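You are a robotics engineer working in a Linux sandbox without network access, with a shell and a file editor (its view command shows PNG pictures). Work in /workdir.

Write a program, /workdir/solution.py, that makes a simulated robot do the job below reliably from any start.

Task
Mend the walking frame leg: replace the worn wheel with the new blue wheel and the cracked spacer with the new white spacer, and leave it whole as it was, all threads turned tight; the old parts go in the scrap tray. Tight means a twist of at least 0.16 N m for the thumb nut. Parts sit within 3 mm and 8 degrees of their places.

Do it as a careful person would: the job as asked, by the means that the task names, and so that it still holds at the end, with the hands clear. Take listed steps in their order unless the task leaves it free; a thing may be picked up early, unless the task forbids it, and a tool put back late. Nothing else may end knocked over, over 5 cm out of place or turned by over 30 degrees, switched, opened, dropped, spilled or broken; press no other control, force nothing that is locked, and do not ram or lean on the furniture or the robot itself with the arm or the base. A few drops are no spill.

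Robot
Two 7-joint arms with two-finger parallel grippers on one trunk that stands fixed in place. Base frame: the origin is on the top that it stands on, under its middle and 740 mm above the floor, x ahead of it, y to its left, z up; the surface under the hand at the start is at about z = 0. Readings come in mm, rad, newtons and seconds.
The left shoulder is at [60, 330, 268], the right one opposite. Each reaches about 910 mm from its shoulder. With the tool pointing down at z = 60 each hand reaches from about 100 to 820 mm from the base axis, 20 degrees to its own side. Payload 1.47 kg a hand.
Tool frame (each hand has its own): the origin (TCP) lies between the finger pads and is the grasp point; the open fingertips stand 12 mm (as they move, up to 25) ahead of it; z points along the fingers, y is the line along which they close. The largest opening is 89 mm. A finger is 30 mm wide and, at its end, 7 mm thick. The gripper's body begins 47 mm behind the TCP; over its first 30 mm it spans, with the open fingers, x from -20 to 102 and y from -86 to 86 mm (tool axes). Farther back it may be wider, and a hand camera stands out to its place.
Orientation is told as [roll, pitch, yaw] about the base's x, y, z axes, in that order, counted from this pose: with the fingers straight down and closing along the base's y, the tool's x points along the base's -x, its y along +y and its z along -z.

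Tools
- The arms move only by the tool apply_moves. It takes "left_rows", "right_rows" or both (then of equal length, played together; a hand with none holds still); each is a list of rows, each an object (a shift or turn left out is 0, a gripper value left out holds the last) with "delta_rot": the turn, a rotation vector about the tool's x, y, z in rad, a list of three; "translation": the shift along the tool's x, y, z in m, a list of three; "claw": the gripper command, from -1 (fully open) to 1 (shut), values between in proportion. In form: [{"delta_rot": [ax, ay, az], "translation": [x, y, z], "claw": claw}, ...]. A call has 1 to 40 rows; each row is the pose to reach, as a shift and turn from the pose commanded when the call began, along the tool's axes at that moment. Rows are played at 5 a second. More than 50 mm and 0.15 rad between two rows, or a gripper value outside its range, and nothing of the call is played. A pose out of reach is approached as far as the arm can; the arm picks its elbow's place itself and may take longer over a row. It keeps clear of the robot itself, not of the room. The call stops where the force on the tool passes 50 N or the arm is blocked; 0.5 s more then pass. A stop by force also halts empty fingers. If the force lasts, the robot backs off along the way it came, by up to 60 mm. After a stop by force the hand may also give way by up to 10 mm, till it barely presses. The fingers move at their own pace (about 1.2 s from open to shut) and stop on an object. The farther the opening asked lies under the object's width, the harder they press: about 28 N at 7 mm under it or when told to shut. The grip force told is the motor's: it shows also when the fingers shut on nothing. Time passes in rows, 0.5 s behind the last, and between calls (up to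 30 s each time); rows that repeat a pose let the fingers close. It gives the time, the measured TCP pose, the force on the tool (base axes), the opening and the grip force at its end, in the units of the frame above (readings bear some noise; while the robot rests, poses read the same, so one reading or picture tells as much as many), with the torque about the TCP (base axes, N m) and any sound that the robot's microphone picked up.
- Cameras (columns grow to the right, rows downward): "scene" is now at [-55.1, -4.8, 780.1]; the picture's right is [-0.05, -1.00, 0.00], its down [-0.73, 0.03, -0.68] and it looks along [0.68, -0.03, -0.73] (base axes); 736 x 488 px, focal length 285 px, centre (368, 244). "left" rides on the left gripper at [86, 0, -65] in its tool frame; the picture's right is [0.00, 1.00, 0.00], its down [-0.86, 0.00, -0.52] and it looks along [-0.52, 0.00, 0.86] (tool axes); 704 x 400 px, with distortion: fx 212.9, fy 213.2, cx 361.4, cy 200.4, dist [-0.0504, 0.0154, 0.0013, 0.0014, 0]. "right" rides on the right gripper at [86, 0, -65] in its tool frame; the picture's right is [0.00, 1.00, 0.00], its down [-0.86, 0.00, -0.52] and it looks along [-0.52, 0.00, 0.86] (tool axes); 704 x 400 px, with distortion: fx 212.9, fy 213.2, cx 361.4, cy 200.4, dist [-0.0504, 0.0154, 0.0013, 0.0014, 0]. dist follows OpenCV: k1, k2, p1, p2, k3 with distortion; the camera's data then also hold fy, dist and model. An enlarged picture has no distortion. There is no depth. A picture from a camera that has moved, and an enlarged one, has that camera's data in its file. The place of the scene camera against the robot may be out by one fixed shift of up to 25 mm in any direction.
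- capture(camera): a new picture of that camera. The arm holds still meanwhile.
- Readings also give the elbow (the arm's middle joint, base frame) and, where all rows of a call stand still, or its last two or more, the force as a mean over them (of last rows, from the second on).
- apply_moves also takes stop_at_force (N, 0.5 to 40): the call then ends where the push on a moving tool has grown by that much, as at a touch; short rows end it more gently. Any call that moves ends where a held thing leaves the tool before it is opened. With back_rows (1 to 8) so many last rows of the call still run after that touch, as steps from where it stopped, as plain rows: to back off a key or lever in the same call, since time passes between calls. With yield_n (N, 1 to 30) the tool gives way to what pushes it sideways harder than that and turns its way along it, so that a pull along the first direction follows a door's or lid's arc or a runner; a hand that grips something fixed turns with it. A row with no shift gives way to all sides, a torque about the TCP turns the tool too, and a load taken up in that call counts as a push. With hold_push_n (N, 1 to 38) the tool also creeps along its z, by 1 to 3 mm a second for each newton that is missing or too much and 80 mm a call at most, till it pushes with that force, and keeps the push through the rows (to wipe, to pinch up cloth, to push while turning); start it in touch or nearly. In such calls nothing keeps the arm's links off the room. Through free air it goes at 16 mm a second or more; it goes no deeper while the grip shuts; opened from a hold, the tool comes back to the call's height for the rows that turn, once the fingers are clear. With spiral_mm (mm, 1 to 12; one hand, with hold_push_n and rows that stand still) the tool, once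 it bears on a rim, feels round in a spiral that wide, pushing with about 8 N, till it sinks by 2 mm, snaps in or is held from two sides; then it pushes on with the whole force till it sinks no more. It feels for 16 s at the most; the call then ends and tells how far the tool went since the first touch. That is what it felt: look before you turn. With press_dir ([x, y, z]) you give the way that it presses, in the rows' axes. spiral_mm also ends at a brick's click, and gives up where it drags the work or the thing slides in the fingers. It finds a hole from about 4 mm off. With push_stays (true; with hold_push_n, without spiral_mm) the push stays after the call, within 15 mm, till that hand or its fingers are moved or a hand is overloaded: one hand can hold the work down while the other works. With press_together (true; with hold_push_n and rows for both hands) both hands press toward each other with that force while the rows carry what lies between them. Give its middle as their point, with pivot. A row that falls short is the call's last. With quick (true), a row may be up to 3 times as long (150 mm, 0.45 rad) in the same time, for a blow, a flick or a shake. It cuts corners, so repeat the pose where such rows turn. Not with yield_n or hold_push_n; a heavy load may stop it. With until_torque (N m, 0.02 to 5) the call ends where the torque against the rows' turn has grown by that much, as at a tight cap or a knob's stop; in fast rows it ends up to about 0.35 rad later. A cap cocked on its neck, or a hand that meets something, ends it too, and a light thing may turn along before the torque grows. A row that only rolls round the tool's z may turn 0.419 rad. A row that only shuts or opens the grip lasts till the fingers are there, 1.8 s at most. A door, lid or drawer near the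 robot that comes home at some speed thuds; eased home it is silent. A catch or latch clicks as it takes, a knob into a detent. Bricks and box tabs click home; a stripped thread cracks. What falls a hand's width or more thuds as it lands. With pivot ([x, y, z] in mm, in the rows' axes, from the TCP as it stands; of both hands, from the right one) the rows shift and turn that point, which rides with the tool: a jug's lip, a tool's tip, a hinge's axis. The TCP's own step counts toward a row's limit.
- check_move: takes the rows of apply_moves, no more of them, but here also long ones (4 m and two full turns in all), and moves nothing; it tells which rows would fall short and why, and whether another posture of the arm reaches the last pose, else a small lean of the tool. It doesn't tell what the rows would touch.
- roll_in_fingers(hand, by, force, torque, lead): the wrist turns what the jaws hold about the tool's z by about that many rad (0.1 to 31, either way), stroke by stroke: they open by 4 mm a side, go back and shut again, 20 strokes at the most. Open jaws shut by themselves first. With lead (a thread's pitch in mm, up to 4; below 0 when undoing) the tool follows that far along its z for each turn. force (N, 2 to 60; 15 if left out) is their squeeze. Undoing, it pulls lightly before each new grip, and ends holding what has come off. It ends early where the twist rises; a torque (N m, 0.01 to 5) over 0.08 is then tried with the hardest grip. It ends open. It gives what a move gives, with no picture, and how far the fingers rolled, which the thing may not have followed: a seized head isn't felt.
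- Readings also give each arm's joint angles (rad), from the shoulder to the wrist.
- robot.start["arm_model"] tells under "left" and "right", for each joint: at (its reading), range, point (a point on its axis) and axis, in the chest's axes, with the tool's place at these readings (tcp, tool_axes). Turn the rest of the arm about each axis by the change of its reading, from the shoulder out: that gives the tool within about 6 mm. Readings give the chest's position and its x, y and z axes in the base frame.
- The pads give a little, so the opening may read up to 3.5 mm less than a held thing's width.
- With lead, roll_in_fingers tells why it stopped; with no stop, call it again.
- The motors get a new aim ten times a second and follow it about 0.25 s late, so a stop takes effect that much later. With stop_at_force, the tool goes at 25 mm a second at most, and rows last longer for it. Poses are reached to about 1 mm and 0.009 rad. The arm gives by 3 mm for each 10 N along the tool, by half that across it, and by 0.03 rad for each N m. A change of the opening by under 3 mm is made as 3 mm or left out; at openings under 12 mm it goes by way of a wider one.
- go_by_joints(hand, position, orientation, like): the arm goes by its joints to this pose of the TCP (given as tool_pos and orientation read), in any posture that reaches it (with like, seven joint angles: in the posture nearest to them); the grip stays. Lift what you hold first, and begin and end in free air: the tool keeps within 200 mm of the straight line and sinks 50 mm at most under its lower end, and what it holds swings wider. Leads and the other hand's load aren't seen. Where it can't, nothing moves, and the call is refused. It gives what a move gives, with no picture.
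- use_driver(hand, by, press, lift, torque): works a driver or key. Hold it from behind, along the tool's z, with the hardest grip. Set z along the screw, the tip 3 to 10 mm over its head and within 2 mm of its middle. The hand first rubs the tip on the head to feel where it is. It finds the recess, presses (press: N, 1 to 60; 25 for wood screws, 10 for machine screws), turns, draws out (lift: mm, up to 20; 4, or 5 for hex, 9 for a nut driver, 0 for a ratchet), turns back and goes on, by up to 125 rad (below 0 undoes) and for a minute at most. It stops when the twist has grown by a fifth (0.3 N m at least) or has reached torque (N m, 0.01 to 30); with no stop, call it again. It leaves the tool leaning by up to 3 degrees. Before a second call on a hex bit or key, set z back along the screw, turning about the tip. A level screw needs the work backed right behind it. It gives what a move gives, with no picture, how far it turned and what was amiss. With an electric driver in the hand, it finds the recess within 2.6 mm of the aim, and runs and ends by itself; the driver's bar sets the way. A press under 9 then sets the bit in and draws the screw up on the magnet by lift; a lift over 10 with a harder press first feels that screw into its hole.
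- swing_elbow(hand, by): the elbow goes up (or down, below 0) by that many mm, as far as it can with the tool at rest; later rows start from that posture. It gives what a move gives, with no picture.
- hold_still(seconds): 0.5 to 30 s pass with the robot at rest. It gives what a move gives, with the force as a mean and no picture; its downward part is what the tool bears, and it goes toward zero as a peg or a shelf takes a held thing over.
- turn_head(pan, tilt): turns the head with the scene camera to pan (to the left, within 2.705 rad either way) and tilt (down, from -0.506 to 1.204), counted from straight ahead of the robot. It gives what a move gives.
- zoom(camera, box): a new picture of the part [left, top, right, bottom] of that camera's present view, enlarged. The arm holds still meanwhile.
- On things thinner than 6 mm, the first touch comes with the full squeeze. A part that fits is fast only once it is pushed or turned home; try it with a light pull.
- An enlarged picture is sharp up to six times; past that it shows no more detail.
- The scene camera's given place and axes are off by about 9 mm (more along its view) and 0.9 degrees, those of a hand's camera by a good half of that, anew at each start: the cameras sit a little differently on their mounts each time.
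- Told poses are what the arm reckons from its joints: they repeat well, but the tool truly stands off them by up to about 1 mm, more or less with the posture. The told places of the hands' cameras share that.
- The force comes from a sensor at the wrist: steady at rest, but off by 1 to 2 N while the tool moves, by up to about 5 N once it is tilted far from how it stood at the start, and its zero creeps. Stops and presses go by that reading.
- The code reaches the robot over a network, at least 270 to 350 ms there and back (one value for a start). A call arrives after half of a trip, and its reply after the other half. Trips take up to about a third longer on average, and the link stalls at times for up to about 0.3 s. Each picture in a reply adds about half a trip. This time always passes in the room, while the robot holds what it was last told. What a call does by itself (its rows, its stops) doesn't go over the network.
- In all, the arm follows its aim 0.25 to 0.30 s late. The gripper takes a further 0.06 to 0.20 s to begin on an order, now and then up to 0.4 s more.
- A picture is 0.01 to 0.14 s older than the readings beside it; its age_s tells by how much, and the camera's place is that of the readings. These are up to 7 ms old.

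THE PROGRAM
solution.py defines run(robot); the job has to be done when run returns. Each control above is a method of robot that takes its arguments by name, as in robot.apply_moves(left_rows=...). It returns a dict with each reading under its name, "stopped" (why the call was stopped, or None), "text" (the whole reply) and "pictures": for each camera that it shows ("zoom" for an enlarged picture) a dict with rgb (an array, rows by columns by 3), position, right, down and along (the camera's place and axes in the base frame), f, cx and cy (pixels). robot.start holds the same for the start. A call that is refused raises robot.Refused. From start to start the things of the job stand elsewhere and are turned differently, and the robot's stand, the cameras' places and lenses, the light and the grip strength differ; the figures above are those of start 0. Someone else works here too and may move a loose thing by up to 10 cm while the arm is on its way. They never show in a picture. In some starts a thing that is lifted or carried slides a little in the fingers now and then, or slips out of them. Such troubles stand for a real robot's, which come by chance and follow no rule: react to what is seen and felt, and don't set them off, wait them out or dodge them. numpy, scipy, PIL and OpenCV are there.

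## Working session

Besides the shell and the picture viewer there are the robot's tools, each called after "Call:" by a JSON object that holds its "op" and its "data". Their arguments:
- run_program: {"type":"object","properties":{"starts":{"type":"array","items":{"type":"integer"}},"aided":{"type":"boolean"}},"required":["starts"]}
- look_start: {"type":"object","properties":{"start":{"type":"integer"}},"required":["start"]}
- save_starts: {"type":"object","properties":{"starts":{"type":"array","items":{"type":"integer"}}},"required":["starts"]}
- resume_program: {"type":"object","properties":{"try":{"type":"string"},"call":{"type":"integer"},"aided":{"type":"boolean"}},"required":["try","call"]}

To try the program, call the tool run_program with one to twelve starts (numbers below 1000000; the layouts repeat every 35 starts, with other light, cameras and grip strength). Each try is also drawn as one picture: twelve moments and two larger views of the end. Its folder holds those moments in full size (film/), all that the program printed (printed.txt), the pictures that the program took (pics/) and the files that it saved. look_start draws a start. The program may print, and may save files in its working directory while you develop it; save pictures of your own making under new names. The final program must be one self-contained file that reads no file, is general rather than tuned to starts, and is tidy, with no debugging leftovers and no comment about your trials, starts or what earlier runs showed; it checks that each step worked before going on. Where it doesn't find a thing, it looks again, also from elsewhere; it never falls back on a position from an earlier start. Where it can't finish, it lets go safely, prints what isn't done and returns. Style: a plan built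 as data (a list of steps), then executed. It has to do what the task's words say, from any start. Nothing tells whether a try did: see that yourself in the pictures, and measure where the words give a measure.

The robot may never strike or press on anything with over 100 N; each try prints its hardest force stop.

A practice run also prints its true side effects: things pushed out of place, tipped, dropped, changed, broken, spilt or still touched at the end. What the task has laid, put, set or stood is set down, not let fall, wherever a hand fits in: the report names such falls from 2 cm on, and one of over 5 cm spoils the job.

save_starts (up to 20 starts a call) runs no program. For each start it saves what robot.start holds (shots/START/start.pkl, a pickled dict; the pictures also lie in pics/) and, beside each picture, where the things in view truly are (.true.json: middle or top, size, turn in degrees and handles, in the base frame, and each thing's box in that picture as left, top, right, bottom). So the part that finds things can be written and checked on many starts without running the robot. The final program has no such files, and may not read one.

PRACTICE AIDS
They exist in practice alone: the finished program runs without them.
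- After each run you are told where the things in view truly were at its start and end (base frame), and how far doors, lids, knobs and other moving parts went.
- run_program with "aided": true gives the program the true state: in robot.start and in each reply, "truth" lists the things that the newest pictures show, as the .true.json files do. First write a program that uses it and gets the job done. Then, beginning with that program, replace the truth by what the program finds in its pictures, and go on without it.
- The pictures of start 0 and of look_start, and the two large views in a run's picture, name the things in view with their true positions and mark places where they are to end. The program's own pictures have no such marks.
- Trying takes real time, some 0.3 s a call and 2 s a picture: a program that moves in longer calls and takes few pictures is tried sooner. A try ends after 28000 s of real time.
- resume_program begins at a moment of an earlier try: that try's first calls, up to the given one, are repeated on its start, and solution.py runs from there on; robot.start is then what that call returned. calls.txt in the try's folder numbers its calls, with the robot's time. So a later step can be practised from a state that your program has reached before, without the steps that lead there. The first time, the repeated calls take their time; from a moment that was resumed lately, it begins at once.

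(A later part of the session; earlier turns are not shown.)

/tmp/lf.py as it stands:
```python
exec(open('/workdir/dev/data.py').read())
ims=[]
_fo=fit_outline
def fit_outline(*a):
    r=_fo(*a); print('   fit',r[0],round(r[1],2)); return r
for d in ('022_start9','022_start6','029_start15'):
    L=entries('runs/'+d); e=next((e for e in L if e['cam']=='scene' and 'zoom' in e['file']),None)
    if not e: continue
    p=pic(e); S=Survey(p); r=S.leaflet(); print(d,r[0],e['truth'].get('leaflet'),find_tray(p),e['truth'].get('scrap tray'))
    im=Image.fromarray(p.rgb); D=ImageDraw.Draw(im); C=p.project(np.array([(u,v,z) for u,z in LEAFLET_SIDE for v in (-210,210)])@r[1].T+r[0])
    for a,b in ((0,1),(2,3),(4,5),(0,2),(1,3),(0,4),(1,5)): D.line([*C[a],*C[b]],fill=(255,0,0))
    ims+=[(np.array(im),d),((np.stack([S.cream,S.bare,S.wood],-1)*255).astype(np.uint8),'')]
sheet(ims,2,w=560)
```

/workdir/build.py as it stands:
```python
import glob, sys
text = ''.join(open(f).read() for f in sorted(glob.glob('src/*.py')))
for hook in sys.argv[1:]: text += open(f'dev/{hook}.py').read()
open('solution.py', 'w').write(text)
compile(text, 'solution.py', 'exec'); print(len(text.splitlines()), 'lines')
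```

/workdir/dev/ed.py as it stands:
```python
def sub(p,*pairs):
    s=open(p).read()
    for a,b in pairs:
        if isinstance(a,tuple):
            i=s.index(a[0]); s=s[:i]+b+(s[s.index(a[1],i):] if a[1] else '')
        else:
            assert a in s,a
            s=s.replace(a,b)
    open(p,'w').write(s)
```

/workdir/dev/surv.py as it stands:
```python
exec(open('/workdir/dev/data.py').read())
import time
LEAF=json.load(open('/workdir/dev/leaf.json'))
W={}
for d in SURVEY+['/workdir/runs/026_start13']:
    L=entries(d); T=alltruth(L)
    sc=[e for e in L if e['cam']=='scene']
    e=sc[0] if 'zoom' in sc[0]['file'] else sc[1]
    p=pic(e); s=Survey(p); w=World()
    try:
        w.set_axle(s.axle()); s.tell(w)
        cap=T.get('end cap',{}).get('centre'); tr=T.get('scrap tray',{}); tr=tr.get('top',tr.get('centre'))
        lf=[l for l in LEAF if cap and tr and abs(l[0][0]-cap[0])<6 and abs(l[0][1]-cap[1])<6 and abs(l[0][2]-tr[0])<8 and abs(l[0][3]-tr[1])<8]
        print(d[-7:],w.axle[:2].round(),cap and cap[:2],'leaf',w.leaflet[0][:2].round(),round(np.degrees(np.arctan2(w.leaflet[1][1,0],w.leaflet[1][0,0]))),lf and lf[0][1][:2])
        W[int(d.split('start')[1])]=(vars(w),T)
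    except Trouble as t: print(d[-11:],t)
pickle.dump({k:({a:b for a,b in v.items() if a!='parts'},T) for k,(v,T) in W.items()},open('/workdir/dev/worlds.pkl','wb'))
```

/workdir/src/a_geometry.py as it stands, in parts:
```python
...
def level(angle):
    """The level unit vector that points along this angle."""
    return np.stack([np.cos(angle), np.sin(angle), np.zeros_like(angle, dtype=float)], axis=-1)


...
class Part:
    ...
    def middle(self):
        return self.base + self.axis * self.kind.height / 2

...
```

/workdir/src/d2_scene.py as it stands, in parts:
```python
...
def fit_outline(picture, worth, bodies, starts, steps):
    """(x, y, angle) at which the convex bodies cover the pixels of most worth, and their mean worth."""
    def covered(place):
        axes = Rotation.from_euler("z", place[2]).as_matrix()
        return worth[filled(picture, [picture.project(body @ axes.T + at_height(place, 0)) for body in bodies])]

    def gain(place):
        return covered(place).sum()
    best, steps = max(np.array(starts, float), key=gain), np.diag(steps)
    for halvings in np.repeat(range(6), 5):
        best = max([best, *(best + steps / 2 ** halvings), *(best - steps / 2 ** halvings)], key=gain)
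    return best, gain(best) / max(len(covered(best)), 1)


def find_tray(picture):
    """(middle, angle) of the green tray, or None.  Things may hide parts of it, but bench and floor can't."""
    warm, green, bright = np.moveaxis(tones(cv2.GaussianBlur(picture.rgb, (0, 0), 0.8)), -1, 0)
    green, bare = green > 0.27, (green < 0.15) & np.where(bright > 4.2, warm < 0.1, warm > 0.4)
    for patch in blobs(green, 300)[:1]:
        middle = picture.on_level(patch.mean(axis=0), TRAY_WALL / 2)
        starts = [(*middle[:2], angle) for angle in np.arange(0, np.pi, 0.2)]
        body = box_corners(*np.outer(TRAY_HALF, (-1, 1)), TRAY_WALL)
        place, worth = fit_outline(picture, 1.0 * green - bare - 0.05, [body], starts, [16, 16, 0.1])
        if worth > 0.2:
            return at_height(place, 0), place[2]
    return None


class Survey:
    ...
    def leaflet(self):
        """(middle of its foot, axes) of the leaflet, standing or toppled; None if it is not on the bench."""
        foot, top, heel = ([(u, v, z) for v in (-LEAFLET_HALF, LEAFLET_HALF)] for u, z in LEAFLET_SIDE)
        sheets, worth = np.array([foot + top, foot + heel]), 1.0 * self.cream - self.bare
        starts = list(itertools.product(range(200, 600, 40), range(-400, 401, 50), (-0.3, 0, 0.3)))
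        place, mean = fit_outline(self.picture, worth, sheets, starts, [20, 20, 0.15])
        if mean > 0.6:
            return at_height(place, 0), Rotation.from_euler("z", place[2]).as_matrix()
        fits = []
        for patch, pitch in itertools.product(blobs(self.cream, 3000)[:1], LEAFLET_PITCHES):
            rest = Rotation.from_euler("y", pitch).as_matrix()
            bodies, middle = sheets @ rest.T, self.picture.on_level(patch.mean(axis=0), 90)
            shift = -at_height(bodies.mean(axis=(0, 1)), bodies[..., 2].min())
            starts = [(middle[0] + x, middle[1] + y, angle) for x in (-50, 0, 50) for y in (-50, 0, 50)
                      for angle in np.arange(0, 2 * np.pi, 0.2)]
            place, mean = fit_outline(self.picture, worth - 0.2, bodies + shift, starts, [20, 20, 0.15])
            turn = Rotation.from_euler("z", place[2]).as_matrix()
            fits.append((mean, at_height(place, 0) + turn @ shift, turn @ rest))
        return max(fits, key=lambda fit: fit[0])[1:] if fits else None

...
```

```bash
cd /workdir && cat src/b_choice.py src/c_picture.py
```

```text
# ---------------------------------------------------------------- choosing hand, grip and place

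@dataclass
class Transfer:
    """One carry: the hand, its poses at both ends, and where the part is left."""
    side: str
    take: np.ndarray
    put: np.ndarray
    place: str
    spot: np.ndarray
    cost: float
    open_by: float = OPEN_BY


REACH = {"left": Reach(1), "right": Reach(-1)}
HOVER = 48.0


def lift_from(world, part, spot):
    """How far a part rises from its spot until it, and the empty fingers, are in free air."""
    round_axle = np.linalg.norm((spot - world.axle)[:2]) < part.kind.radius
    return AXLE_TOP + 22 - spot[2] + part.kind.radius * np.hypot(*part.axis[:2]) if round_axle else HOVER


def spots_for(world, part, place):
    """(cost, point) of the spots at this place that could take the part, best first."""
    kind = part.kind
    if place == "axle":
        return [(0.0, at_height(world.axle, kind.seat))]
    if place == "tray":
        middle, angle = world.tray
        offsets = ([(u, 0) for u in (-32, 32)] if kind.is_wheel
                   else itertools.product((-80, -62, 62, 80), (-35, 0, 35)))
        return [(0.0, at_height(middle + u * level(angle) + v * level(angle + np.pi / 2), TRAY_FLOOR))
                for u, v in offsets]
    spots, bare = world.bare_spots
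    spots = spots[(bare > kind.radius + 15) & ~world.in_tray(spots)]
    room = np.min([distance(spots + 10 * UP) for name, distance in world.solids() if name != part.name], axis=0)
    room -= kind.radius
    cost = 0.12 * np.linalg.norm(spots - world.axle, axis=1) + 0.8 * np.maximum(0, 70 - room)
    return [(cost[i], spots[i]) for i in np.argsort(cost) if room[i] > 32]


def station(world, side, part, place, spot, tilt, near=None):
    """(cost, pose) for taking or leaving the upright part at a spot with this lean, or None."""
    kind = part.kind
    if place == "axle" and tilt not in kind.axle_tilts:
        return None
    offset = grip_offset(kind, tilt)
    if offset[2] - TIP_DEPTH > kind.height - 3:
        return None
    solids = [solid for solid in world.solids() if solid[0] != part.name]
    load = load_balls(kind, offset, -downward(tilt)) if place == "tray" else None
    touching = ("axle", *LEG_BLOCKS) if place == "axle" else ()
    return REACH[side].best_heading(spot, offset, tilt, lift_from(world, part, spot), solids,
                                    kind.width + OPEN_BY, load, touching, near)


def best_put(world, side, part, place, tilt, near=None, tries=10, onward=None):
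    """(cost, pose, spot) for leaving the part; onward(spot) gives the cost of what follows from there."""
    best = None
    for spot_cost, spot in spots_for(world, part, place):
        found = station(world, side, part, place, spot, tilt, near)
        later = 0.0 if found is None or onward is None else onward(spot)
        if found is None or later is None:
            continue
        if best is None or spot_cost + found[0] + later < best[0]:
            best = (spot_cost + found[0] + later, found[1], spot)
        tries -= 1
        if tries == 0:
            break
    return best


def choose_transfer(world, part, place, side_costs):
    """The best carry toward the place (straight there, or to a spot on the bench to take it anew), or None."""
    grips = list(itertools.product(REACH, ANY_TILT))

    def grip_cost(side, tilt):
        return side_costs[side] + 45 * abs(tilt)

    takes = {grip: found for grip in grips
             if (found := station(world, grip[0], part, part.place, part.base, grip[1]))}
    options = []
    for (side, tilt), (cost, pose) in takes.items():
        if put := best_put(world, side, part, place, tilt, pose[3]):
            options.append(Transfer(side, pose, put[1], place, put[2], cost + put[0] + grip_cost(side, tilt)))
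    if place != "bench" and takes and min((option.cost for option in options), default=np.inf) > 95:
        ends = {grip: put[0] + grip_cost(*grip) for grip in grips
                if (put := best_put(world, grip[0], part, place, grip[1]))}
        if ends:
            last_side, last_tilt = last = min(ends, key=ends.get)

            def onward(spot):
                again = station(world, last_side, part, "bench", spot, last_tilt)
                return again and again[0] + ends[last]
            for side, tilt in sorted(takes, key=lambda grip: takes[grip][0] + grip_cost(*grip))[:3]:
                cost, pose = takes[side, tilt]
                if put := best_put(world, side, part, "bench", tilt, pose[3], 25, onward):
                    options.append(Transfer(side, pose, put[1], "bench", put[2],
                                            cost + put[0] + grip_cost(side, tilt) + 10))
    return min(options, key=lambda option: option.cost, default=None)


# ---------------------------------------------------------------- standing up a part that has fallen

# Leans of the hand for taking such a part and for leaving it: turned by so much, it settles the new way up.
TURNING_TILTS = [(take, put) for take in ANY_TILT for put in ANY_TILT if abs(take - put) > 1]
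RESCUE_OPEN_BY = 13.0
WHEEL_STUB = 6.5            # how much of the hub the fingers get on a wheel's flat side


def rescue_grip(part, sunk, upness, take_tilt, put_tilt, shifts):
    """Where in the tool frame the fallen part's middle should lie so that the fingertips stay off the ground.

    sunk is how far the part reaches below what is round it; upness is that of its axis when it is left.
    """
    if part.kind.is_wheel:
        kind = replace(part.kind, grip_from=part.kind.height - WHEEL_STUB) if part.overturned else part.kind
        return grip_offset(kind, put_tilt) - downward(put_tilt) * kind.height / 2
    middles = np.array([(x, 0, z) for x in shifts for z in range(12, 24)], float)

    def fingers_below(tilt, part_upness):
        corner = PAD_HALF * abs(np.sin(tilt)) + TIP_DEPTH * np.cos(tilt)
        return corner - middles @ downward(tilt) - part.kind.under_middle(part_upness)
    cost = np.maximum(fingers_below(put_tilt, upness), 0) + 0.6 * middles[:, 2] + 0.2 * abs(middles[:, 0])
    return middles[np.argmin(cost + 10 * np.maximum(fingers_below(take_tilt, part.axis[2]) + sunk + 1.2, 0))]


def likeness(pose, poses):
    """How many of the poses put the fingers much as this one does."""
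    return sum(np.linalg.norm(pose[:3] - other[:3]) < 8 and abs(dot(tool_axes(pose).T, tool_axes(other).T)).min() > 0.97
               for other in poses)


def rescue_holds(part, turning):
    """(heading, lean to take, lean to leave, upward share of the axis then) of the ways to hold a fallen part."""
    bearing, upness = np.arctan2(part.axis[1], part.axis[0]), part.axis[2]
    quarters = range(4) if abs(upness) < 0.2 and not turning else (0, 2)
    for heading in [None] if abs(upness) > 0.995 else [bearing + quarter * np.pi / 2 for quarter in quarters]:
        lean = np.arctan2(part.axis @ level(heading or 0.0), upness)
        if part.kind.is_wheel:
            yield from ((heading, tilt + wrapped(2 * lean) / 2, tilt, 1.0) for tilt in ANY_TILT)
        elif not turning:
            yield from ((heading, tilt, tilt, upness) for tilt in ANY_TILT)
        else:
            for take, put in TURNING_TILTS:
                then = np.cos(lean + put - take)
                then = abs(then) if part.kind.bore[1] else then
                if then > 0.85 or (part.overturned and then > upness + 0.45):
                    yield heading, take, put, then


def rescue_takes(world, part, turning, side_costs, failed, shifts=(range(-8, 9), [-9], [9])):
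    """(cost, side, pose, grip, lean to leave) of the ways to take a fallen part, best first."""
    solids, takes = [solid for solid in world.solids() if solid[0] != part.name], []
    lift = lift_from(world, part, part.base)
    sunk = max((world.perch_under(part, part.lowest) or 0) - part.lowest[2], 0)
    for (heading, take_tilt, put_tilt, upness), shift in itertools.product(rescue_holds(part, turning), shifts):
        grip = rescue_grip(part, sunk, upness, take_tilt, put_tilt, shift)
        gap = part.width_along(level((heading or 0.0) + np.pi / 2)) + RESCUE_OPEN_BY
        for side, reach in REACH.items():
            take = reach.best_heading(part.middle, grip, take_tilt, lift, solids, gap, only=heading, least_room=-11)
            if take:
                cost = take[0] + side_costs[side] + 160 * (1 - upness) + 4 * grip[2] + abs(grip[0])
                cost += 80 * abs(put_tilt) + 150 * likeness(take[1], failed)
                takes.append((cost, side, take[1], grip, put_tilt))
    return sorted(takes, key=lambda take: take[0])


def rescue_carries(world, part, place, takes, turns=(None,)):
    """The carries that the best takes allow, best first; turns are the hand's at the end, from straight outward."""
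    solids = [solid for solid in world.solids() if solid[0] != part.name]
    spots, carries = spots_for(world, part, place), []
    for cost, side, take, grip, tilt in takes:
        reach, axis = REACH[side], part.axis @ tool_axes(take)
        load = load_balls(part.kind, grip - axis * part.kind.height / 2, axis)
        for (spot_cost, spot), turn in itertools.product(spots[:240:min(1 + len(spots) // 40, 8)], turns):
            if put := reach.best_heading(spot + UP * part.kind.under_middle(-axis @ downward(tilt)), grip, tilt, HOVER,
                                         solids, part.kind.width + OPEN_BY, load, near=take[3], least_room=5,
                                         only=None if turn is None else reach.outward(spot) + turn):
                carries.append(Transfer(side, take, put[1], place, spot, cost + put[0] + spot_cost / 2, RESCUE_OPEN_BY))
        if len(carries) > 40:
            break
    return sorted(carries, key=lambda carry: carry.cost)


def choose_rescue(world, part, place, side_costs, failed):
    """The best carry for a part that has fallen or is hemmed in, or None.

    It is stood up on the bench, or else laid where that can be done next; scrap goes to the tray as it is.
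    failed holds the poses in which the fingers did not get it.
    """
    def onward_cost(carry):
        axis = tool_axes(carry.put) @ (part.axis @ tool_axes(carry.take))
        laid = replace(part, axis=axis, base=at_height(carry.spot, part.middle[2]) - axis * part.kind.height / 2)
        return min((take[0] for take in rescue_takes(world, laid, True, side_costs, [], [range(-8, 9)])
                    if abs(take[4]) < 0.6), default=np.inf)
    plain = rescue_takes(world, part, False, side_costs, failed)
    if place == "tray" and (carries := rescue_carries(world, part, "tray", plain)):
        return carries[0]
    if part.kind.is_wheel or part.upright:
        return None if part.overturned else next(iter(rescue_carries(world, part, "bench", plain)), None)
    options = rescue_carries(world, part, "bench", rescue_takes(world, part, True, side_costs, failed))[:1]
    if plain and not (options and options[0].cost < plain[0][0] + 30):
        carries = rescue_carries(world, part, "bench", plain, (0, -1.4, 1.4))[:40]
        options += sorted(carries, key=lambda carry: carry.cost + onward_cost(carry))[:1]
    return min(options, key=lambda carry: carry.cost, default=None)


# ---------------------------------------------------------------- pictures

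class Picture:
    """A picture with its camera; mount holds the camera's shift and turn from its told place."""

    def __init__(self, data, mount=np.zeros(6)):
        self.data, self.rgb = data, data["rgb"]
        told = np.array([data["right"], data["down"], data["along"]], float).T
        self.eye = data["position"] + told @ mount[:3]
        self.axes = told @ Rotation.from_rotvec(mount[3:]).as_matrix()
        self.focal = np.array([data["f"], data.get("fy", data["f"])], float)
        self.centre = np.array([data["cx"], data["cy"]], float)
        self.dist = data.get("dist", np.zeros(5))
        self.size = np.array(self.rgb.shape[1::-1])

    def project(self, points):
        d = (points - self.eye) @ self.axes
        x, y = np.moveaxis(np.clip(d[..., :2] / np.maximum(d[..., 2:], 1e-3), -2.5, 2.5), -1, 0)
        k1, k2, p1, p2, _ = self.dist
        r2 = x * x + y * y
        grow = 1 + k1 * r2 + k2 * r2 * r2
        bent = [x * grow + 2 * p1 * x * y + p2 * (r2 + 2 * x * x), y * grow + p1 * (r2 + 2 * y * y) + 2 * p2 * x * y]
        return np.stack(bent, axis=-1) * self.focal + self.centre

    def shows(self, points, margin=0):
        pixels = self.project(points)
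        return ((pixels >= margin) & (pixels < self.size - margin)).all(axis=-1)

    def faces(self, point, margin=0):
        """Whether it shows the point from well above."""
        return self.shows(point, margin) and unit(self.eye - point)[2] > 0.45

    def on_level(self, pixels, z):
        """The points at height z that an undistorted picture shows at these pixels."""
        flat = (pixels - self.centre) / self.focal
        rays = np.concatenate([flat, np.ones_like(flat[..., :1])], axis=-1) @ self.axes.T
        return self.eye + rays * ((z - self.eye[2]) / np.minimum(rays[..., 2], -1e-3))[..., None]

    def scale_at(self, point):
        """Pixels per mm."""
        return self.focal[0] / max((point - self.eye) @ self.axes[:, 2], 1.0)

    def box_round(self, point, reach):
        """The box of this picture's shape that shows all within reach of the point."""
        half = np.clip(reach * self.scale_at(point) / self.size[1], 1 / 12, 0.49) * self.size
        middle = np.clip(self.project(point), half, self.size - half)
        return [int(v) for v in np.concatenate([middle - half, middle + half])]


def sample(image, pixels):
    return cv2.remap(image, pixels.astype(np.float32), None, cv2.INTER_LINEAR)


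def tones(rgb):
    """Warmth, greenness and brightness of colours, as logs of ratios."""
    red, green, blue = np.moveaxis(np.log(rgb.astype(np.float32) + 8), -1, 0)
    return np.stack([red - blue, green - (red + blue) / 2, (red + green + blue) / 3], axis=-1)


def filled(picture, outlines):
    """The mask of what lies within the convex hulls of these sets of pixels."""
    mask = np.zeros(picture.rgb.shape[:2], np.uint8)
    for pixels in outlines:
        cv2.fillConvexPoly(mask, cv2.convexHull(np.int32(pixels * 16)), 1, shift=4)
    return mask > 0


class Camera:
    """Takes enlarged pictures; its view tells what it would show as it stands."""

    def __init__(self, robot, name):
        self.robot, self.name, self.mount = robot, name, np.zeros(6)
        self.view_data = robot.start["pictures"][name]

    @property
    def view(self):
        return Picture(self.view_data, self.mount)

    def picture(self, point, reach):
        """An enlarged picture of all within reach of the point."""
        reply = self.robot.zoom(camera=self.name, box=self.view.box_round(point, reach))
        return Picture(reply["pictures"]["zoom"], self.mount)
```

```bash
cd /workdir && sed -i 's/        if mean > 0.6:/        if mean > 0.82:/' src/d2_scene.py && python3 /tmp/lf.py 2>&1 | tail -20
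```

```text
   fit [ 686.25 -283.75   -0.66] 0.66
   fit [ 689.35 -268.25    1.98] 0.5
   fit [ 698.72 -367.      5.1 ] 0.57
   fit [ 705.6  -288.25    5.2 ] 0.58
   fit [ 731.61 -113.6     0.14] 0.25
022_start9 [ 680.98 -241.82   83.78] None (array([ 731.61, -113.6 ,    0.  ]), np.float64(0.1375)) {'name': 'scrap tray', 'top': [759.0, -141.0, 4.0], 'size': [224.0, 154.0], 'yaw': 94.0}
   fit [468.75  15.    -0.54] 0.71
   fit [442.78  43.59   2.05] 0.61
   fit [451.53 -51.41   5.08] 0.58
   fit [445.28  47.96   5.11] 0.62
   fit [ 724.45 -287.49    1.56] 0.92
022_start6 [425.11  96.5   83.78] None (array([ 724.45, -287.49,    0.  ]), np.float64(1.5625)) {'name': 'scrap tray', 'top': [708.0, -286.0, 4.0], 'size': [224.0, 154.0], 'yaw': 89.0}
```

```bash
cd /workdir && cat src/e_arm.py
```

```text
# ---------------------------------------------------------------- moving one arm

FINGERS_DOWN = np.diag([-1.0, 1.0, -1.0])
WIDEST = 89.0
ROW_STEP, ROW_TURN = 24.0, 0.135
PARKING = np.array([250.0, 560.0, 400.0])


@dataclass
class Hold:
    """A part in the fingers: the middle of its underside and its axis, in the tool frame."""
    part: Part
    offset: np.ndarray
    axis: np.ndarray
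    gap: float


class Arm(Camera):
    """An arm, with the camera on its hand."""

    def __init__(self, robot, side):
        super().__init__(robot, side)
        self.side, self.reach = side, REACH[side]
        self.reply = robot.start
        self.hold = None
        self.calibrated = False
        parking = PARKING * [1, self.reach.sign, 1]
        self.parking = np.array([*parking, self.reach.outward(parking), 0])
        self.first_frame = self.position, self.axes

    def read(self, name):
        return np.array(self.reply[f"{self.side}_{name}"], float)

    @property
    def position(self):
        return self.read("tool_pos")

    @property
    def axes(self):
        return Rotation.from_euler("xyz", self.read("orientation")).as_matrix() @ FINGERS_DOWN

    @property
    def gap(self):
        return float(self.read("finger_gap"))

    @property
    def pose(self):
        """The measured pose; the last joint tells which way round the hand is turned."""
        x, y, z = self.axes.T
        heading = np.arctan2(y[1], y[0]) + np.pi / 2
        about = self.reach.outward(self.position) + self.reach.sign * self.read("joint angles")[6]
        heading += 2 * np.pi * np.round((about - heading) / (2 * np.pi))
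        return np.array([*self.position, heading, np.arctan2(-x[2], -z[2])])

    @property
    def elbow_astray(self):
        """Whether the elbow has drifted from where the planned ways expect it."""
        _, shoulder_lean, arm_roll = self.read("joint angles")[:3]
        off = np.linalg.norm(self.read("elbow") - self.reach.posture(self.pose[None])[3][0])
        return off > 100 or (abs(arm_roll) > 0.8 and shoulder_lean < 0.4)

    @property
    def load(self):
        return self.hold and load_balls(self.hold.part.kind, self.hold.offset, self.hold.axis)

    @property
    def held_base(self):
        return self.position + self.axes @ self.hold.offset

    @property
    def held_middle(self):
        return self.held_base + self.axes @ self.hold.axis * self.hold.part.kind.height / 2

    @property
    def held_lowest(self):
        return self.held_middle[2] - self.hold.part.kind.under_middle((self.axes @ self.hold.axis)[2])

    @property
    def lost_hold(self):
        return self.hold is not None and abs(self.gap - self.hold.gap) > 4

    def heard(self, sound):
        return any(sound in line for line in self.reply["text"].splitlines() if line.startswith("heard"))

    def do(self, control, **arguments):
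        """Calls a control and tells why it was stopped, if it was."""
        self.reply = getattr(self.robot, control)(**arguments)
        return self.reply["stopped"]

    def play(self, rows, **options):
        return self.do("apply_moves", **{f"{self.side}_rows": rows}, **options)

    def shift_row(self, shift):
        return {"translation": (shift @ self.axes / 1000).tolist()}

    def follow(self, way, step=ROW_STEP, opening=None, **options):
        """Goes through the way points, resting for a row at each corner."""
        way = [self.pose, *way]
        legs = [between(pair, step, ROW_TURN) for pair in zip(way, way[1:])]
        poses = np.concatenate([np.vstack([leg, leg[-1:]]) for leg in legs])[:-1]
        while len(poses):
            count = min(40, np.sum(np.cumprod(abs(poses[:, 3] - poses[0, 3]) < 2.5)))
            rows = [{**self.shift_row(pose[:3] - self.position),
                     "delta_rot": Rotation.from_matrix(self.axes.T @ tool_axes(pose)).as_rotvec().tolist(),
                     **({} if opening is None else {"claw": 1 - 2 * opening / WIDEST})} for pose in poses[:count]]
            if stopped := self.play(rows, **options):
                return stopped
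            poses = poses[count:]
        return None

    def settle(self, pose):
        """Goes to a pose close by and takes out what is left of the error."""
        for _ in range(2):
            error = abs(self.pose - pose)
            if (error[:3].max() < 0.7 and error[3:].max() < 0.008) or self.follow([pose], step=12):
                return

    def feel_down(self, by, force, step=2.0):
        """Sinks straight down; tells whether something was touched."""
        return bool(self.follow([raised(self.pose, -by)], step=step, stop_at_force=force))

    def rise(self, to, step=8.0):
        pose = self.pose
        if to > pose[2] + 1:
            self.follow([raised(pose, to - pose[2])], step=step)

    def open_to(self, gap):
        self.play([{"claw": float(np.clip(1 - 2 * gap / WIDEST, -1, 1))}])

    def press_down(self, force, **options):
        return self.play([{}] * 3, hold_push_n=force, press_dir=(-UP @ self.axes).tolist(), **options)

    def strain(self, way, most, done):
        """Pulls (way 1) or pushes (way -1) ever harder, giving way sideways, up to most N; tells if done()."""
        zero, start, aim = self.read("ft_force"), self.position, np.zeros(3)
        force, finished = np.zeros(3), False
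        while not finished and -way * force[2] < most and abs(aim[2]) < 45:
            shift = np.array([*(0.25 * force[:2]), 2.5 * way])
            stopped = self.play([self.shift_row(shift / 2), self.shift_row(shift)])
            aim = self.position - start if stopped else aim + shift
            force = self.read("ft_force") - zero
            finished = done()
            if stopped:
                break
        self.play([{}] * 2)
        if np.linalg.norm(self.read("ft_force") - zero) > 3:
            back = self.position - start - aim
            self.play([self.shift_row(back * share) for share in (0.33, 0.67, 1.0)])
        return finished

    def unfold(self, pose):
        """Goes by the joints to a pose in free air, into the posture with the elbow up."""
        outward = self.reach.outward(pose)
        like = [-self.reach.sign * outward, 0.3, 0, 1.5, 0, 1.2, self.reach.sign * (pose[3] - outward)]
        orientation = Rotation.from_matrix(tool_axes(pose) @ FINGERS_DOWN).as_euler("xyz")
        if self.do("go_by_joints", hand=self.side, position=pose[:3].tolist(),
                   orientation=orientation.tolist(), like=[float(q) for q in like]):
            raise Trouble(f"the {self.side} arm was stopped on its way")

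    def high_over(self, point):
        """An easy pose, above all things, in the direction of the point."""
        outward = self.reach.outward(point)
        return np.array([*at_height(self.reach.shoulder + 490 * level(outward), 370), outward, 0])

    @property
    def view(self):
        return self.view_from(self.position, self.axes)

    def view_from(self, position, axes):
        first, (first_position, first_axes) = self.view_data, self.first_frame
        turn = axes @ first_axes.T
        return Picture({**first, "position": position + turn @ (first["position"] - first_position),
                        **{name: turn @ first[name] for name in ("right", "down", "along")}}, self.mount)

    def viewpoints(self, point, looks, solids):
        """For each (turn, height), a pose within reach from which the camera sees the point well."""
        outward, poses = self.reach.outward(point), []
        for turn, height in looks:
            tried = np.array([[*(point + UP * height - level(outward) * back), outward + turn, tilt]
                              for back in range(0, 176, 35) for tilt in (0, -0.4)])
            roomy = np.min(self.reach.margins(tried, solids, WIDEST), axis=0) > 5
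            poses += [pose for pose in tried[roomy] if self.view_from(pose[:3], tool_axes(pose)).faces(point, 50)][:1]
        return poses
```

View /workdir/m.png

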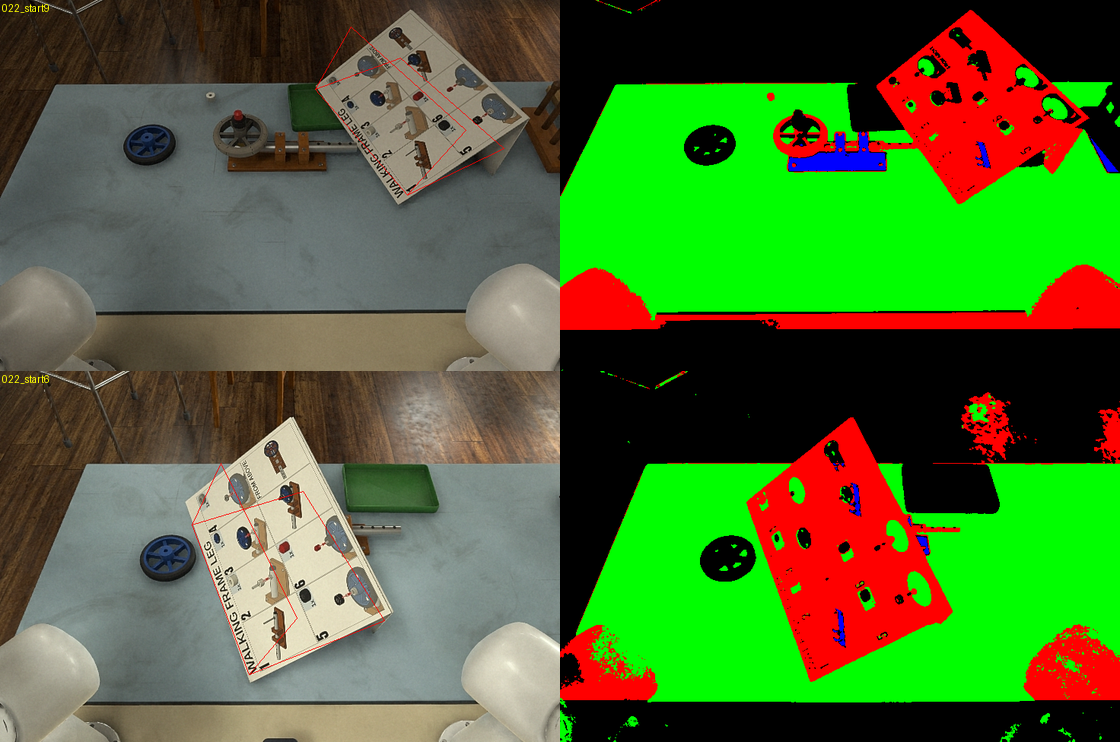

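```bash
cd /workdir && python3 - <<'E'
import sys; sys.path.insert(0,'dev')
from ed import sub
sub('src/d2_scene.py',
('"""(x, y, angle) at which the convex bodies cover the pixels of most worth, and their mean worth."""','"""(x, y, angle) at which the convex bodies cover the pixels of most worth, and the worth of each of those."""'),
('    return best, gain(best) / max(len(covered(best)), 1)','    return best, np.append(covered(best), 0)'),
('''        if worth > 0.2:''','''        if worth.mean() > 0.2:'''),
('''        place, mean = fit_outline(self.picture, worth, sheets, starts, [20, 20, 0.15])
        if mean > 0.82:''','''        place, covered = fit_outline(self.picture, worth, sheets, starts, [20, 20, 0.15])
        if covered.mean() > 0.82:'''),
('''            place, mean = fit_outline(self.picture, worth - 0.2,''','''            place, covered = fit_outline(self.picture, worth - 0.2,'''),
('fits.append((mean, ','fits.append((covered.sum(), '))
E
sed -i 's/round(r\[1\],2)/round(r[1].mean(),2),round(r[1].sum())/' /tmp/lf.py; python3 /tmp/lf.py 2>&1 | tail -20
```

```text
   fit [ 686.25 -283.75   -0.66] 0.66 20138
   fit [ 689.35 -268.25    1.98] 0.5 17893
   fit [ 698.72 -367.      5.1 ] 0.57 21330
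   fit [ 705.6  -288.25    5.2 ] 0.58 14747
   fit [ 731.61 -113.6     0.14] 0.25 1831
022_start9 [ 724.11 -428.64   96.38] None (array([ 731.61, -113.6 ,    0.  ]), np.float64(0.1375)) {'name': 'scrap tray', 'top': [759.0, -141.0, 4.0], 'size': [224.0, 154.0], 'yaw': 94.0}
   fit [468.75  15.    -0.54] 0.71 19740
   fit [442.78  43.59   2.05] 0.61 23297
   fit [451.53 -51.41   5.08] 0.58 26124
   fit [445.28  47.96   5.11] 0.62 23349
   fit [ 724.45 -287.49    1.56] 0.92 7124
022_start6 [ 475.76 -113.51   96.38] None (array([ 724.45, -287.49,    0.  ]), np.float64(1.5625)) {'name': 'scrap tray', 'top': [708.0, -286.0, 4.0], 'size': [224.0, 154.0], 'yaw': 89.0}
```

View /workdir/m.png

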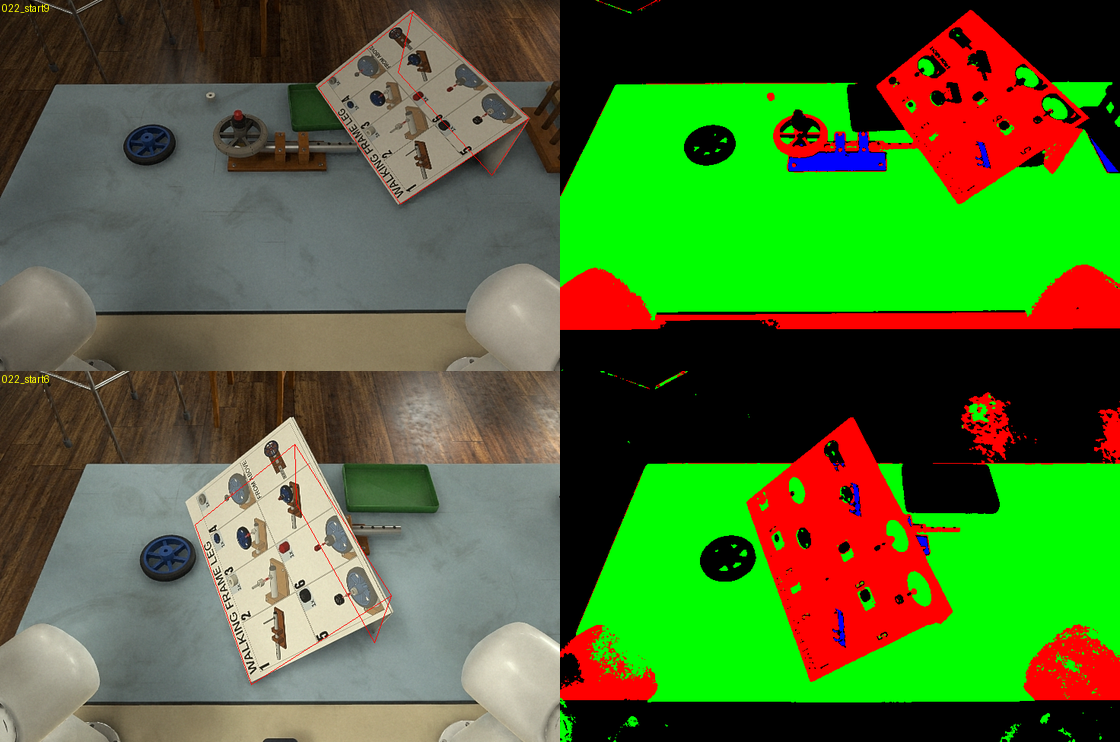

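```bash
cd /workdir && python3 - <<'E'
import sys; sys.path.insert(0,'dev')
from ed import sub
sub('src/d2_scene.py',
('''        starts = [(*middle[:2], angle) for angle in np.arange(0, np.pi, 0.2)]
''','''        starts = [(*(middle + off * level(angle))[:2], angle)
                  for angle in np.arange(0, np.pi, 0.2) for off in (-70, -35, 0, 35, 70)]
'''),
('''LEAFLET_PITCHES):
            rest''','''LEAFLET_PITCHES):
            rest'''))
E
python3 /tmp/lf.py 2>&1 | grep 022_; python3 dev/surv.py | tail -40; cat dev/plan2.py
```

```text
022_start9 [ 724.11 -428.64   96.38] None (array([ 766.51, -141.77,    0.  ]), np.float64(1.65)) {'name': 'scrap tray', 'top': [759.0, -141.0, 4.0], 'size': [224.0, 154.0], 'yaw': 94.0}
022_start6 [ 475.76 -113.51   96.38] None (array([ 724.45, -287.49,    0.  ]), np.float64(1.5625)) {'name': 'scrap tray', 'top': [708.0, -286.0, 4.0], 'size': [224.0, 154.0], 'yaw': 89.0}
_start0 [ 666. -106.] [640.0, -110.0] leaf [ 430. -188.] -3 [[403.0, -186.0, 133.0], 86.0]
_start1 [655. -97.] [640.0, -110.0] leaf [402. -41.] 1 [[382.0, -53.0, 133.0], 91.0]
_start2 [569. -33.] [540.0, -10.0] leaf [350.  -3.] 0 [[323.0, 16.0, 133.0], 91.0]
_start3 [531. 105.] [540.0, 90.0] leaf [312.  51.] 9 [[310.0, 33.0, 133.0], 99.0]
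_start4 [539.  -8.] [540.0, -10.0] leaf [289.   8.] 0 [[290.0, 2.0, 133.0], 91.0]
_start5 [ 660. -116.] [640.0, -110.0] leaf [ 432. -119.] 3 [[414.0, -114.0, 133.0], 93.0]
_start7 [585. -62.] [590.0, -60.0] leaf [389. -56.] 7 [[384.0, -55.0, 133.0], 98.0]
_start8 [584.  -5.] [590.0, -10.0] leaf [361. -60.] 6 [[355.0, -66.0, 133.0], 96.0]
_start9 [587.  93.] [590.0, 90.0] leaf [ 724. -429.] 112 []
start10 [604.   2.] [590.0, -10.0] leaf [339.   3.] 0 [[326.0, 8.0, 133.0], 91.0]
start11 [578. -10.] [540.0, -10.0] leaf [311. -52.] 0 [[279.0, -49.0, 133.0], 89.0]
start12 [562.  98.] [540.0, 90.0] leaf [314.  39.] 5 [[281.0, 0.0, 133.0], 91.0]
start13 [684. 207.] [640.0, 190.0] leaf [449. 155.] -4 [[412.0, 141.0, 133.0], 85.0]
start14 [551. -73.] [540.0, -60.0] leaf [ 289. -151.] -1 [[281.0, -139.0, 133.0], 90.0]
start16 [630. -85.] [590.0, -60.0] leaf [ 415. -109.] 5 [[381.0, -89.0, 133.0], 96.0]
start17 [558. -68.] [540.0, -60.0] leaf [330.  -9.] 2 [[316.0, -7.0, 133.0], 92.0]
start18 [549. -27.] [540.0, -10.0] leaf [286.   2.] 0 [[273.0, 14.0, 133.0], 90.0]
start19 [629. -19.] [590.0, -10.0] leaf [359.  -4.] 2 [[326.0, 8.0, 133.0], 91.0]
start20 [640. -30.] [590.0, -10.0] leaf [361. -24.] -1 [[321.0, -10.0, 133.0], 90.0]
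start21 [ 661. -118.] [640.0, -110.0] leaf [ 419. -139.] 4 [[402.0, -137.0, 133.0], 95.0]
start22 [590.  35.] [590.0, 40.0] leaf [388. -20.] 6 [[384.0, -14.0, 133.0], 96.0]
start23 [541.  90.] [540.0, 90.0] leaf [277.  -2.] 2 [[281.0, 0.0, 133.0], 91.0]
start24 [623.  55.] [590.0, 40.0] leaf [400.  36.] -10 [[377.0, 34.0, 133.0], 78.0]
start25 [608.  51.] [590.0, 40.0] leaf [331.  47.] 0 [[321.0, 40.0, 133.0], 90.0]
start26 [599. -41.] [590.0, -60.0] leaf [334.  -1.] 1 [[329.0, -20.0, 133.0], 90.0]
start27 [571. 126.] [590.0, 140.0] leaf [380.  20.] -3 [[387.0, 32.0, 133.0], 86.0]
start29 [538. 102.] [540.0, 90.0] leaf [361.  27.] -13 [[358.0, 20.0, 133.0], 76.0]
start30 [553. 108.] [540.0, 90.0] leaf [313.  20.] 4 [[301.0, 1.0, 133.0], 94.0]
start31 [ 581. -117.] [540.0, -110.0] leaf [337. -16.] -3 [[312.0, -17.0, 133.0], 88.0]
start32 [553.  47.] [540.0, 40.0] leaf [333.  11.] 5 [[325.0, -1.0, 133.0], 96.0]
start33 [522. -49.] [540.0, -60.0] leaf [ 263. -151.] 1 [[288.0, -157.0, 133.0], 90.0]
start34 [626. 105.] [590.0, 90.0] leaf [395.  39.] -9 [[371.0, 35.0, 133.0], 80.0]
start63 [599. -71.] [590.0, -60.0] leaf [379. -81.] 11 [[365.0, -72.0, 133.0], 101.0]
start13 [684. 207.] [698.0, -62.0] leaf [449. 153.] -4 []
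exec(open('/workdir/dev/data.py').read())
import time,sys
WS=pickle.load(open('/workdir/dev/worlds.pkl','rb'))
STEPS=[('end cap','bench'),('thumb nut','bench'),('steel collar','bench'),('worn wheel','tray'),('cracked spacer','tray'),('white spacer','axle'),('blue wheel','axle'),('steel collar','axle'),('thumb nut','axle'),('end cap','axle')]
def world_for(s):
    v,T=WS[s]; w=World(); vars(w).update(pickle.loads(pickle.dumps(v)))
    sh=at_height(T['worn wheel']['centre'],0)-w.axle
    w.set_axle(w.axle+sh); w.leaflet=(w.leaflet[0]+sh*0.9,w.leaflet[1]); w.bare_spots=(w.bare_spots[0]+sh,w.bare_spots[1]); w.tray=(w.tray[0]+sh,w.tray[1])
    for n in NEW_PARTS: w.parts[n].base=at_height(T[n]['centre'],0)
    return w
if __name__=='__main__':
  for s in [int(a) for a in sys.argv[1:]] or sorted(WS):
    try: w=world_for(s)
    except KeyError as k: print(s,'no truth',k); continue
    t0=time.time(); out=[]
    d={k:np.linalg.norm(w.axle[:2]-r.shoulder[:2]) for k,r in REACH.items()}; worker=min(d,key=d.get)
    sc={k:0 if k==worker else 40 for k in d}
    try:
        for n,pl in STEPS:
            p=w.parts[n]; o=n[:1]+n.split()[1][0]+':'
            for k in range(3):
                if p.place==pl: break
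                t=choose_transfer(w,p,pl,sc)
                if t is None: raise Trouble('none')
                sc={k:0 if k==t.side else 40 for k in d}; tilt=t.take[4]
                a=raised(t.take,lift_from(w,p,p.base)); b=raised(t.put,lift_from(w,p,t.spot)); p.place='hand'
                way=REACH[t.side].route(a,b,w.solids(),p.kind.width,load_balls(p.kind,grip_offset(p.kind,tilt),-downward(tilt)))
                o+=f"{t.side[0].upper()}{np.degrees(tilt):.0f}/{t.cost:.0f}"+('>' if t.place!=pl else '')
                p.place=t.place; p.base=t.spot
            out.append(o)
    except Trouble as e: out.append('TROUBLE '+n+' '+str(e))
    print(s,' '.join(out[3:7]+[o for o in out[7:] if 'TROUB' in o or '>' in o]),'%.0fs'%(time.time()-t0),flush=True)
```

```bash
cd /workdir && python3 dev/plan2.py 2>&1 | cut -c1-110 | awk '{printf "%s | ", $0; if (NR%1==0) print ""}' | grep -c . ; python3 dev/plan2.py 2>&1 | grep -E "TROUB|no truth|Error"; cat dev/drop.py; cat dev/drops.py; python3 build.py log vlog drop; rm -rf src_v32; cp -r src src_v32; python3 -c "import solution"
```

```text
33
9 TROUBLE worn wheel none 1s


# ======== dev hook: let parts fall on the way, and leave the recovery to the program
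_go = Job.go
def _dropping_go(self, arm, goal, opening=None):
    if 'rng' not in STATE and arm.hold:
        rng = STATE['rng'] = np.random.default_rng(int(abs(self.world.axle[0] * 977 + self.world.axle[1] * 131)) + 5)
        chosen = rng.choice(list(KINDS), 2, replace=False)
        STATE['drops'] = {n: (int(rng.integers(2 if n in ('end cap', 'thumb nut', 'steel collar') else 1)) if n in chosen else -1) for n in KINDS}
        _say('DROPS', STATE['drops'])
    if arm.hold and arm.hold.part.place == 'hand':
        name, rng = arm.hold.part.name, STATE['rng']
        STATE['drops'][name] -= 1
        if STATE['drops'][name] == -1:
            poses = between(arm.reach.route(arm.pose, goal, self.world.solids(), arm.gap, arm.load), 10, 0.1)
            pose = poses[int(len(poses) * rng.uniform(0.1, 0.9))]
            _go(self, arm, pose)
            _say('DROPPING', name, pose)
            arm.open_to(arm.gap + 14); arm.play([{}] * 2); arm.open_to(0)
    return _go(self, arm, goal, opening)
Job.go = _dropping_go
import re,sys,glob
for d in sorted(glob.glob(f'runs/{sys.argv[1]}_start*'),key=lambda d:int(d.split('start')[1])):
    L=open(d+'/log.txt').read().split('\n'); out=[]
    for i,l in enumerate(L):
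        if m:=re.search(r'>>   the (.*) slipped',l):
            name=m[1]; t=None
            for k in L[i:i+400]:
                if name in k and (t:=re.search(r"\('true', \[(.*?)\], 'tilt', (\d+)\)",k)): break
            z=[x for x in L[max(i-5,0):i] if re.search(r'#\d+ t\d+',x)][-1]; z=re.search(r'\[(.*?)\]',z)[1].split()
            out.append(f"\n   {name} from {[round(float(v)) for v in z[:3]]} -> {t and t[1]} tilt {t and t[2]}")
        if (m:=re.search(r'choose_rescue (\w+ \w+) \[.*?\] \[(.*?)\] (\w+) \[(.*?)\] -> \[(.*?)\]',l)) and len(out)<14:
            t=None
            for k in L[i+1:i+30]:
                if 'choose_' in k or '>>' in k: break
                if m[1] in k: t=re.search(r"'tilt', (\d+)\)",k) or t
            out.append(f"[{float(m[2].split()[2]):.1f}:{float(m[4].split()[4]):.2f}>{float(m[5].split()[4]):.2f}={t and t[1]}]")
    print(d.split('_')[1],*out)
1933 lines
```

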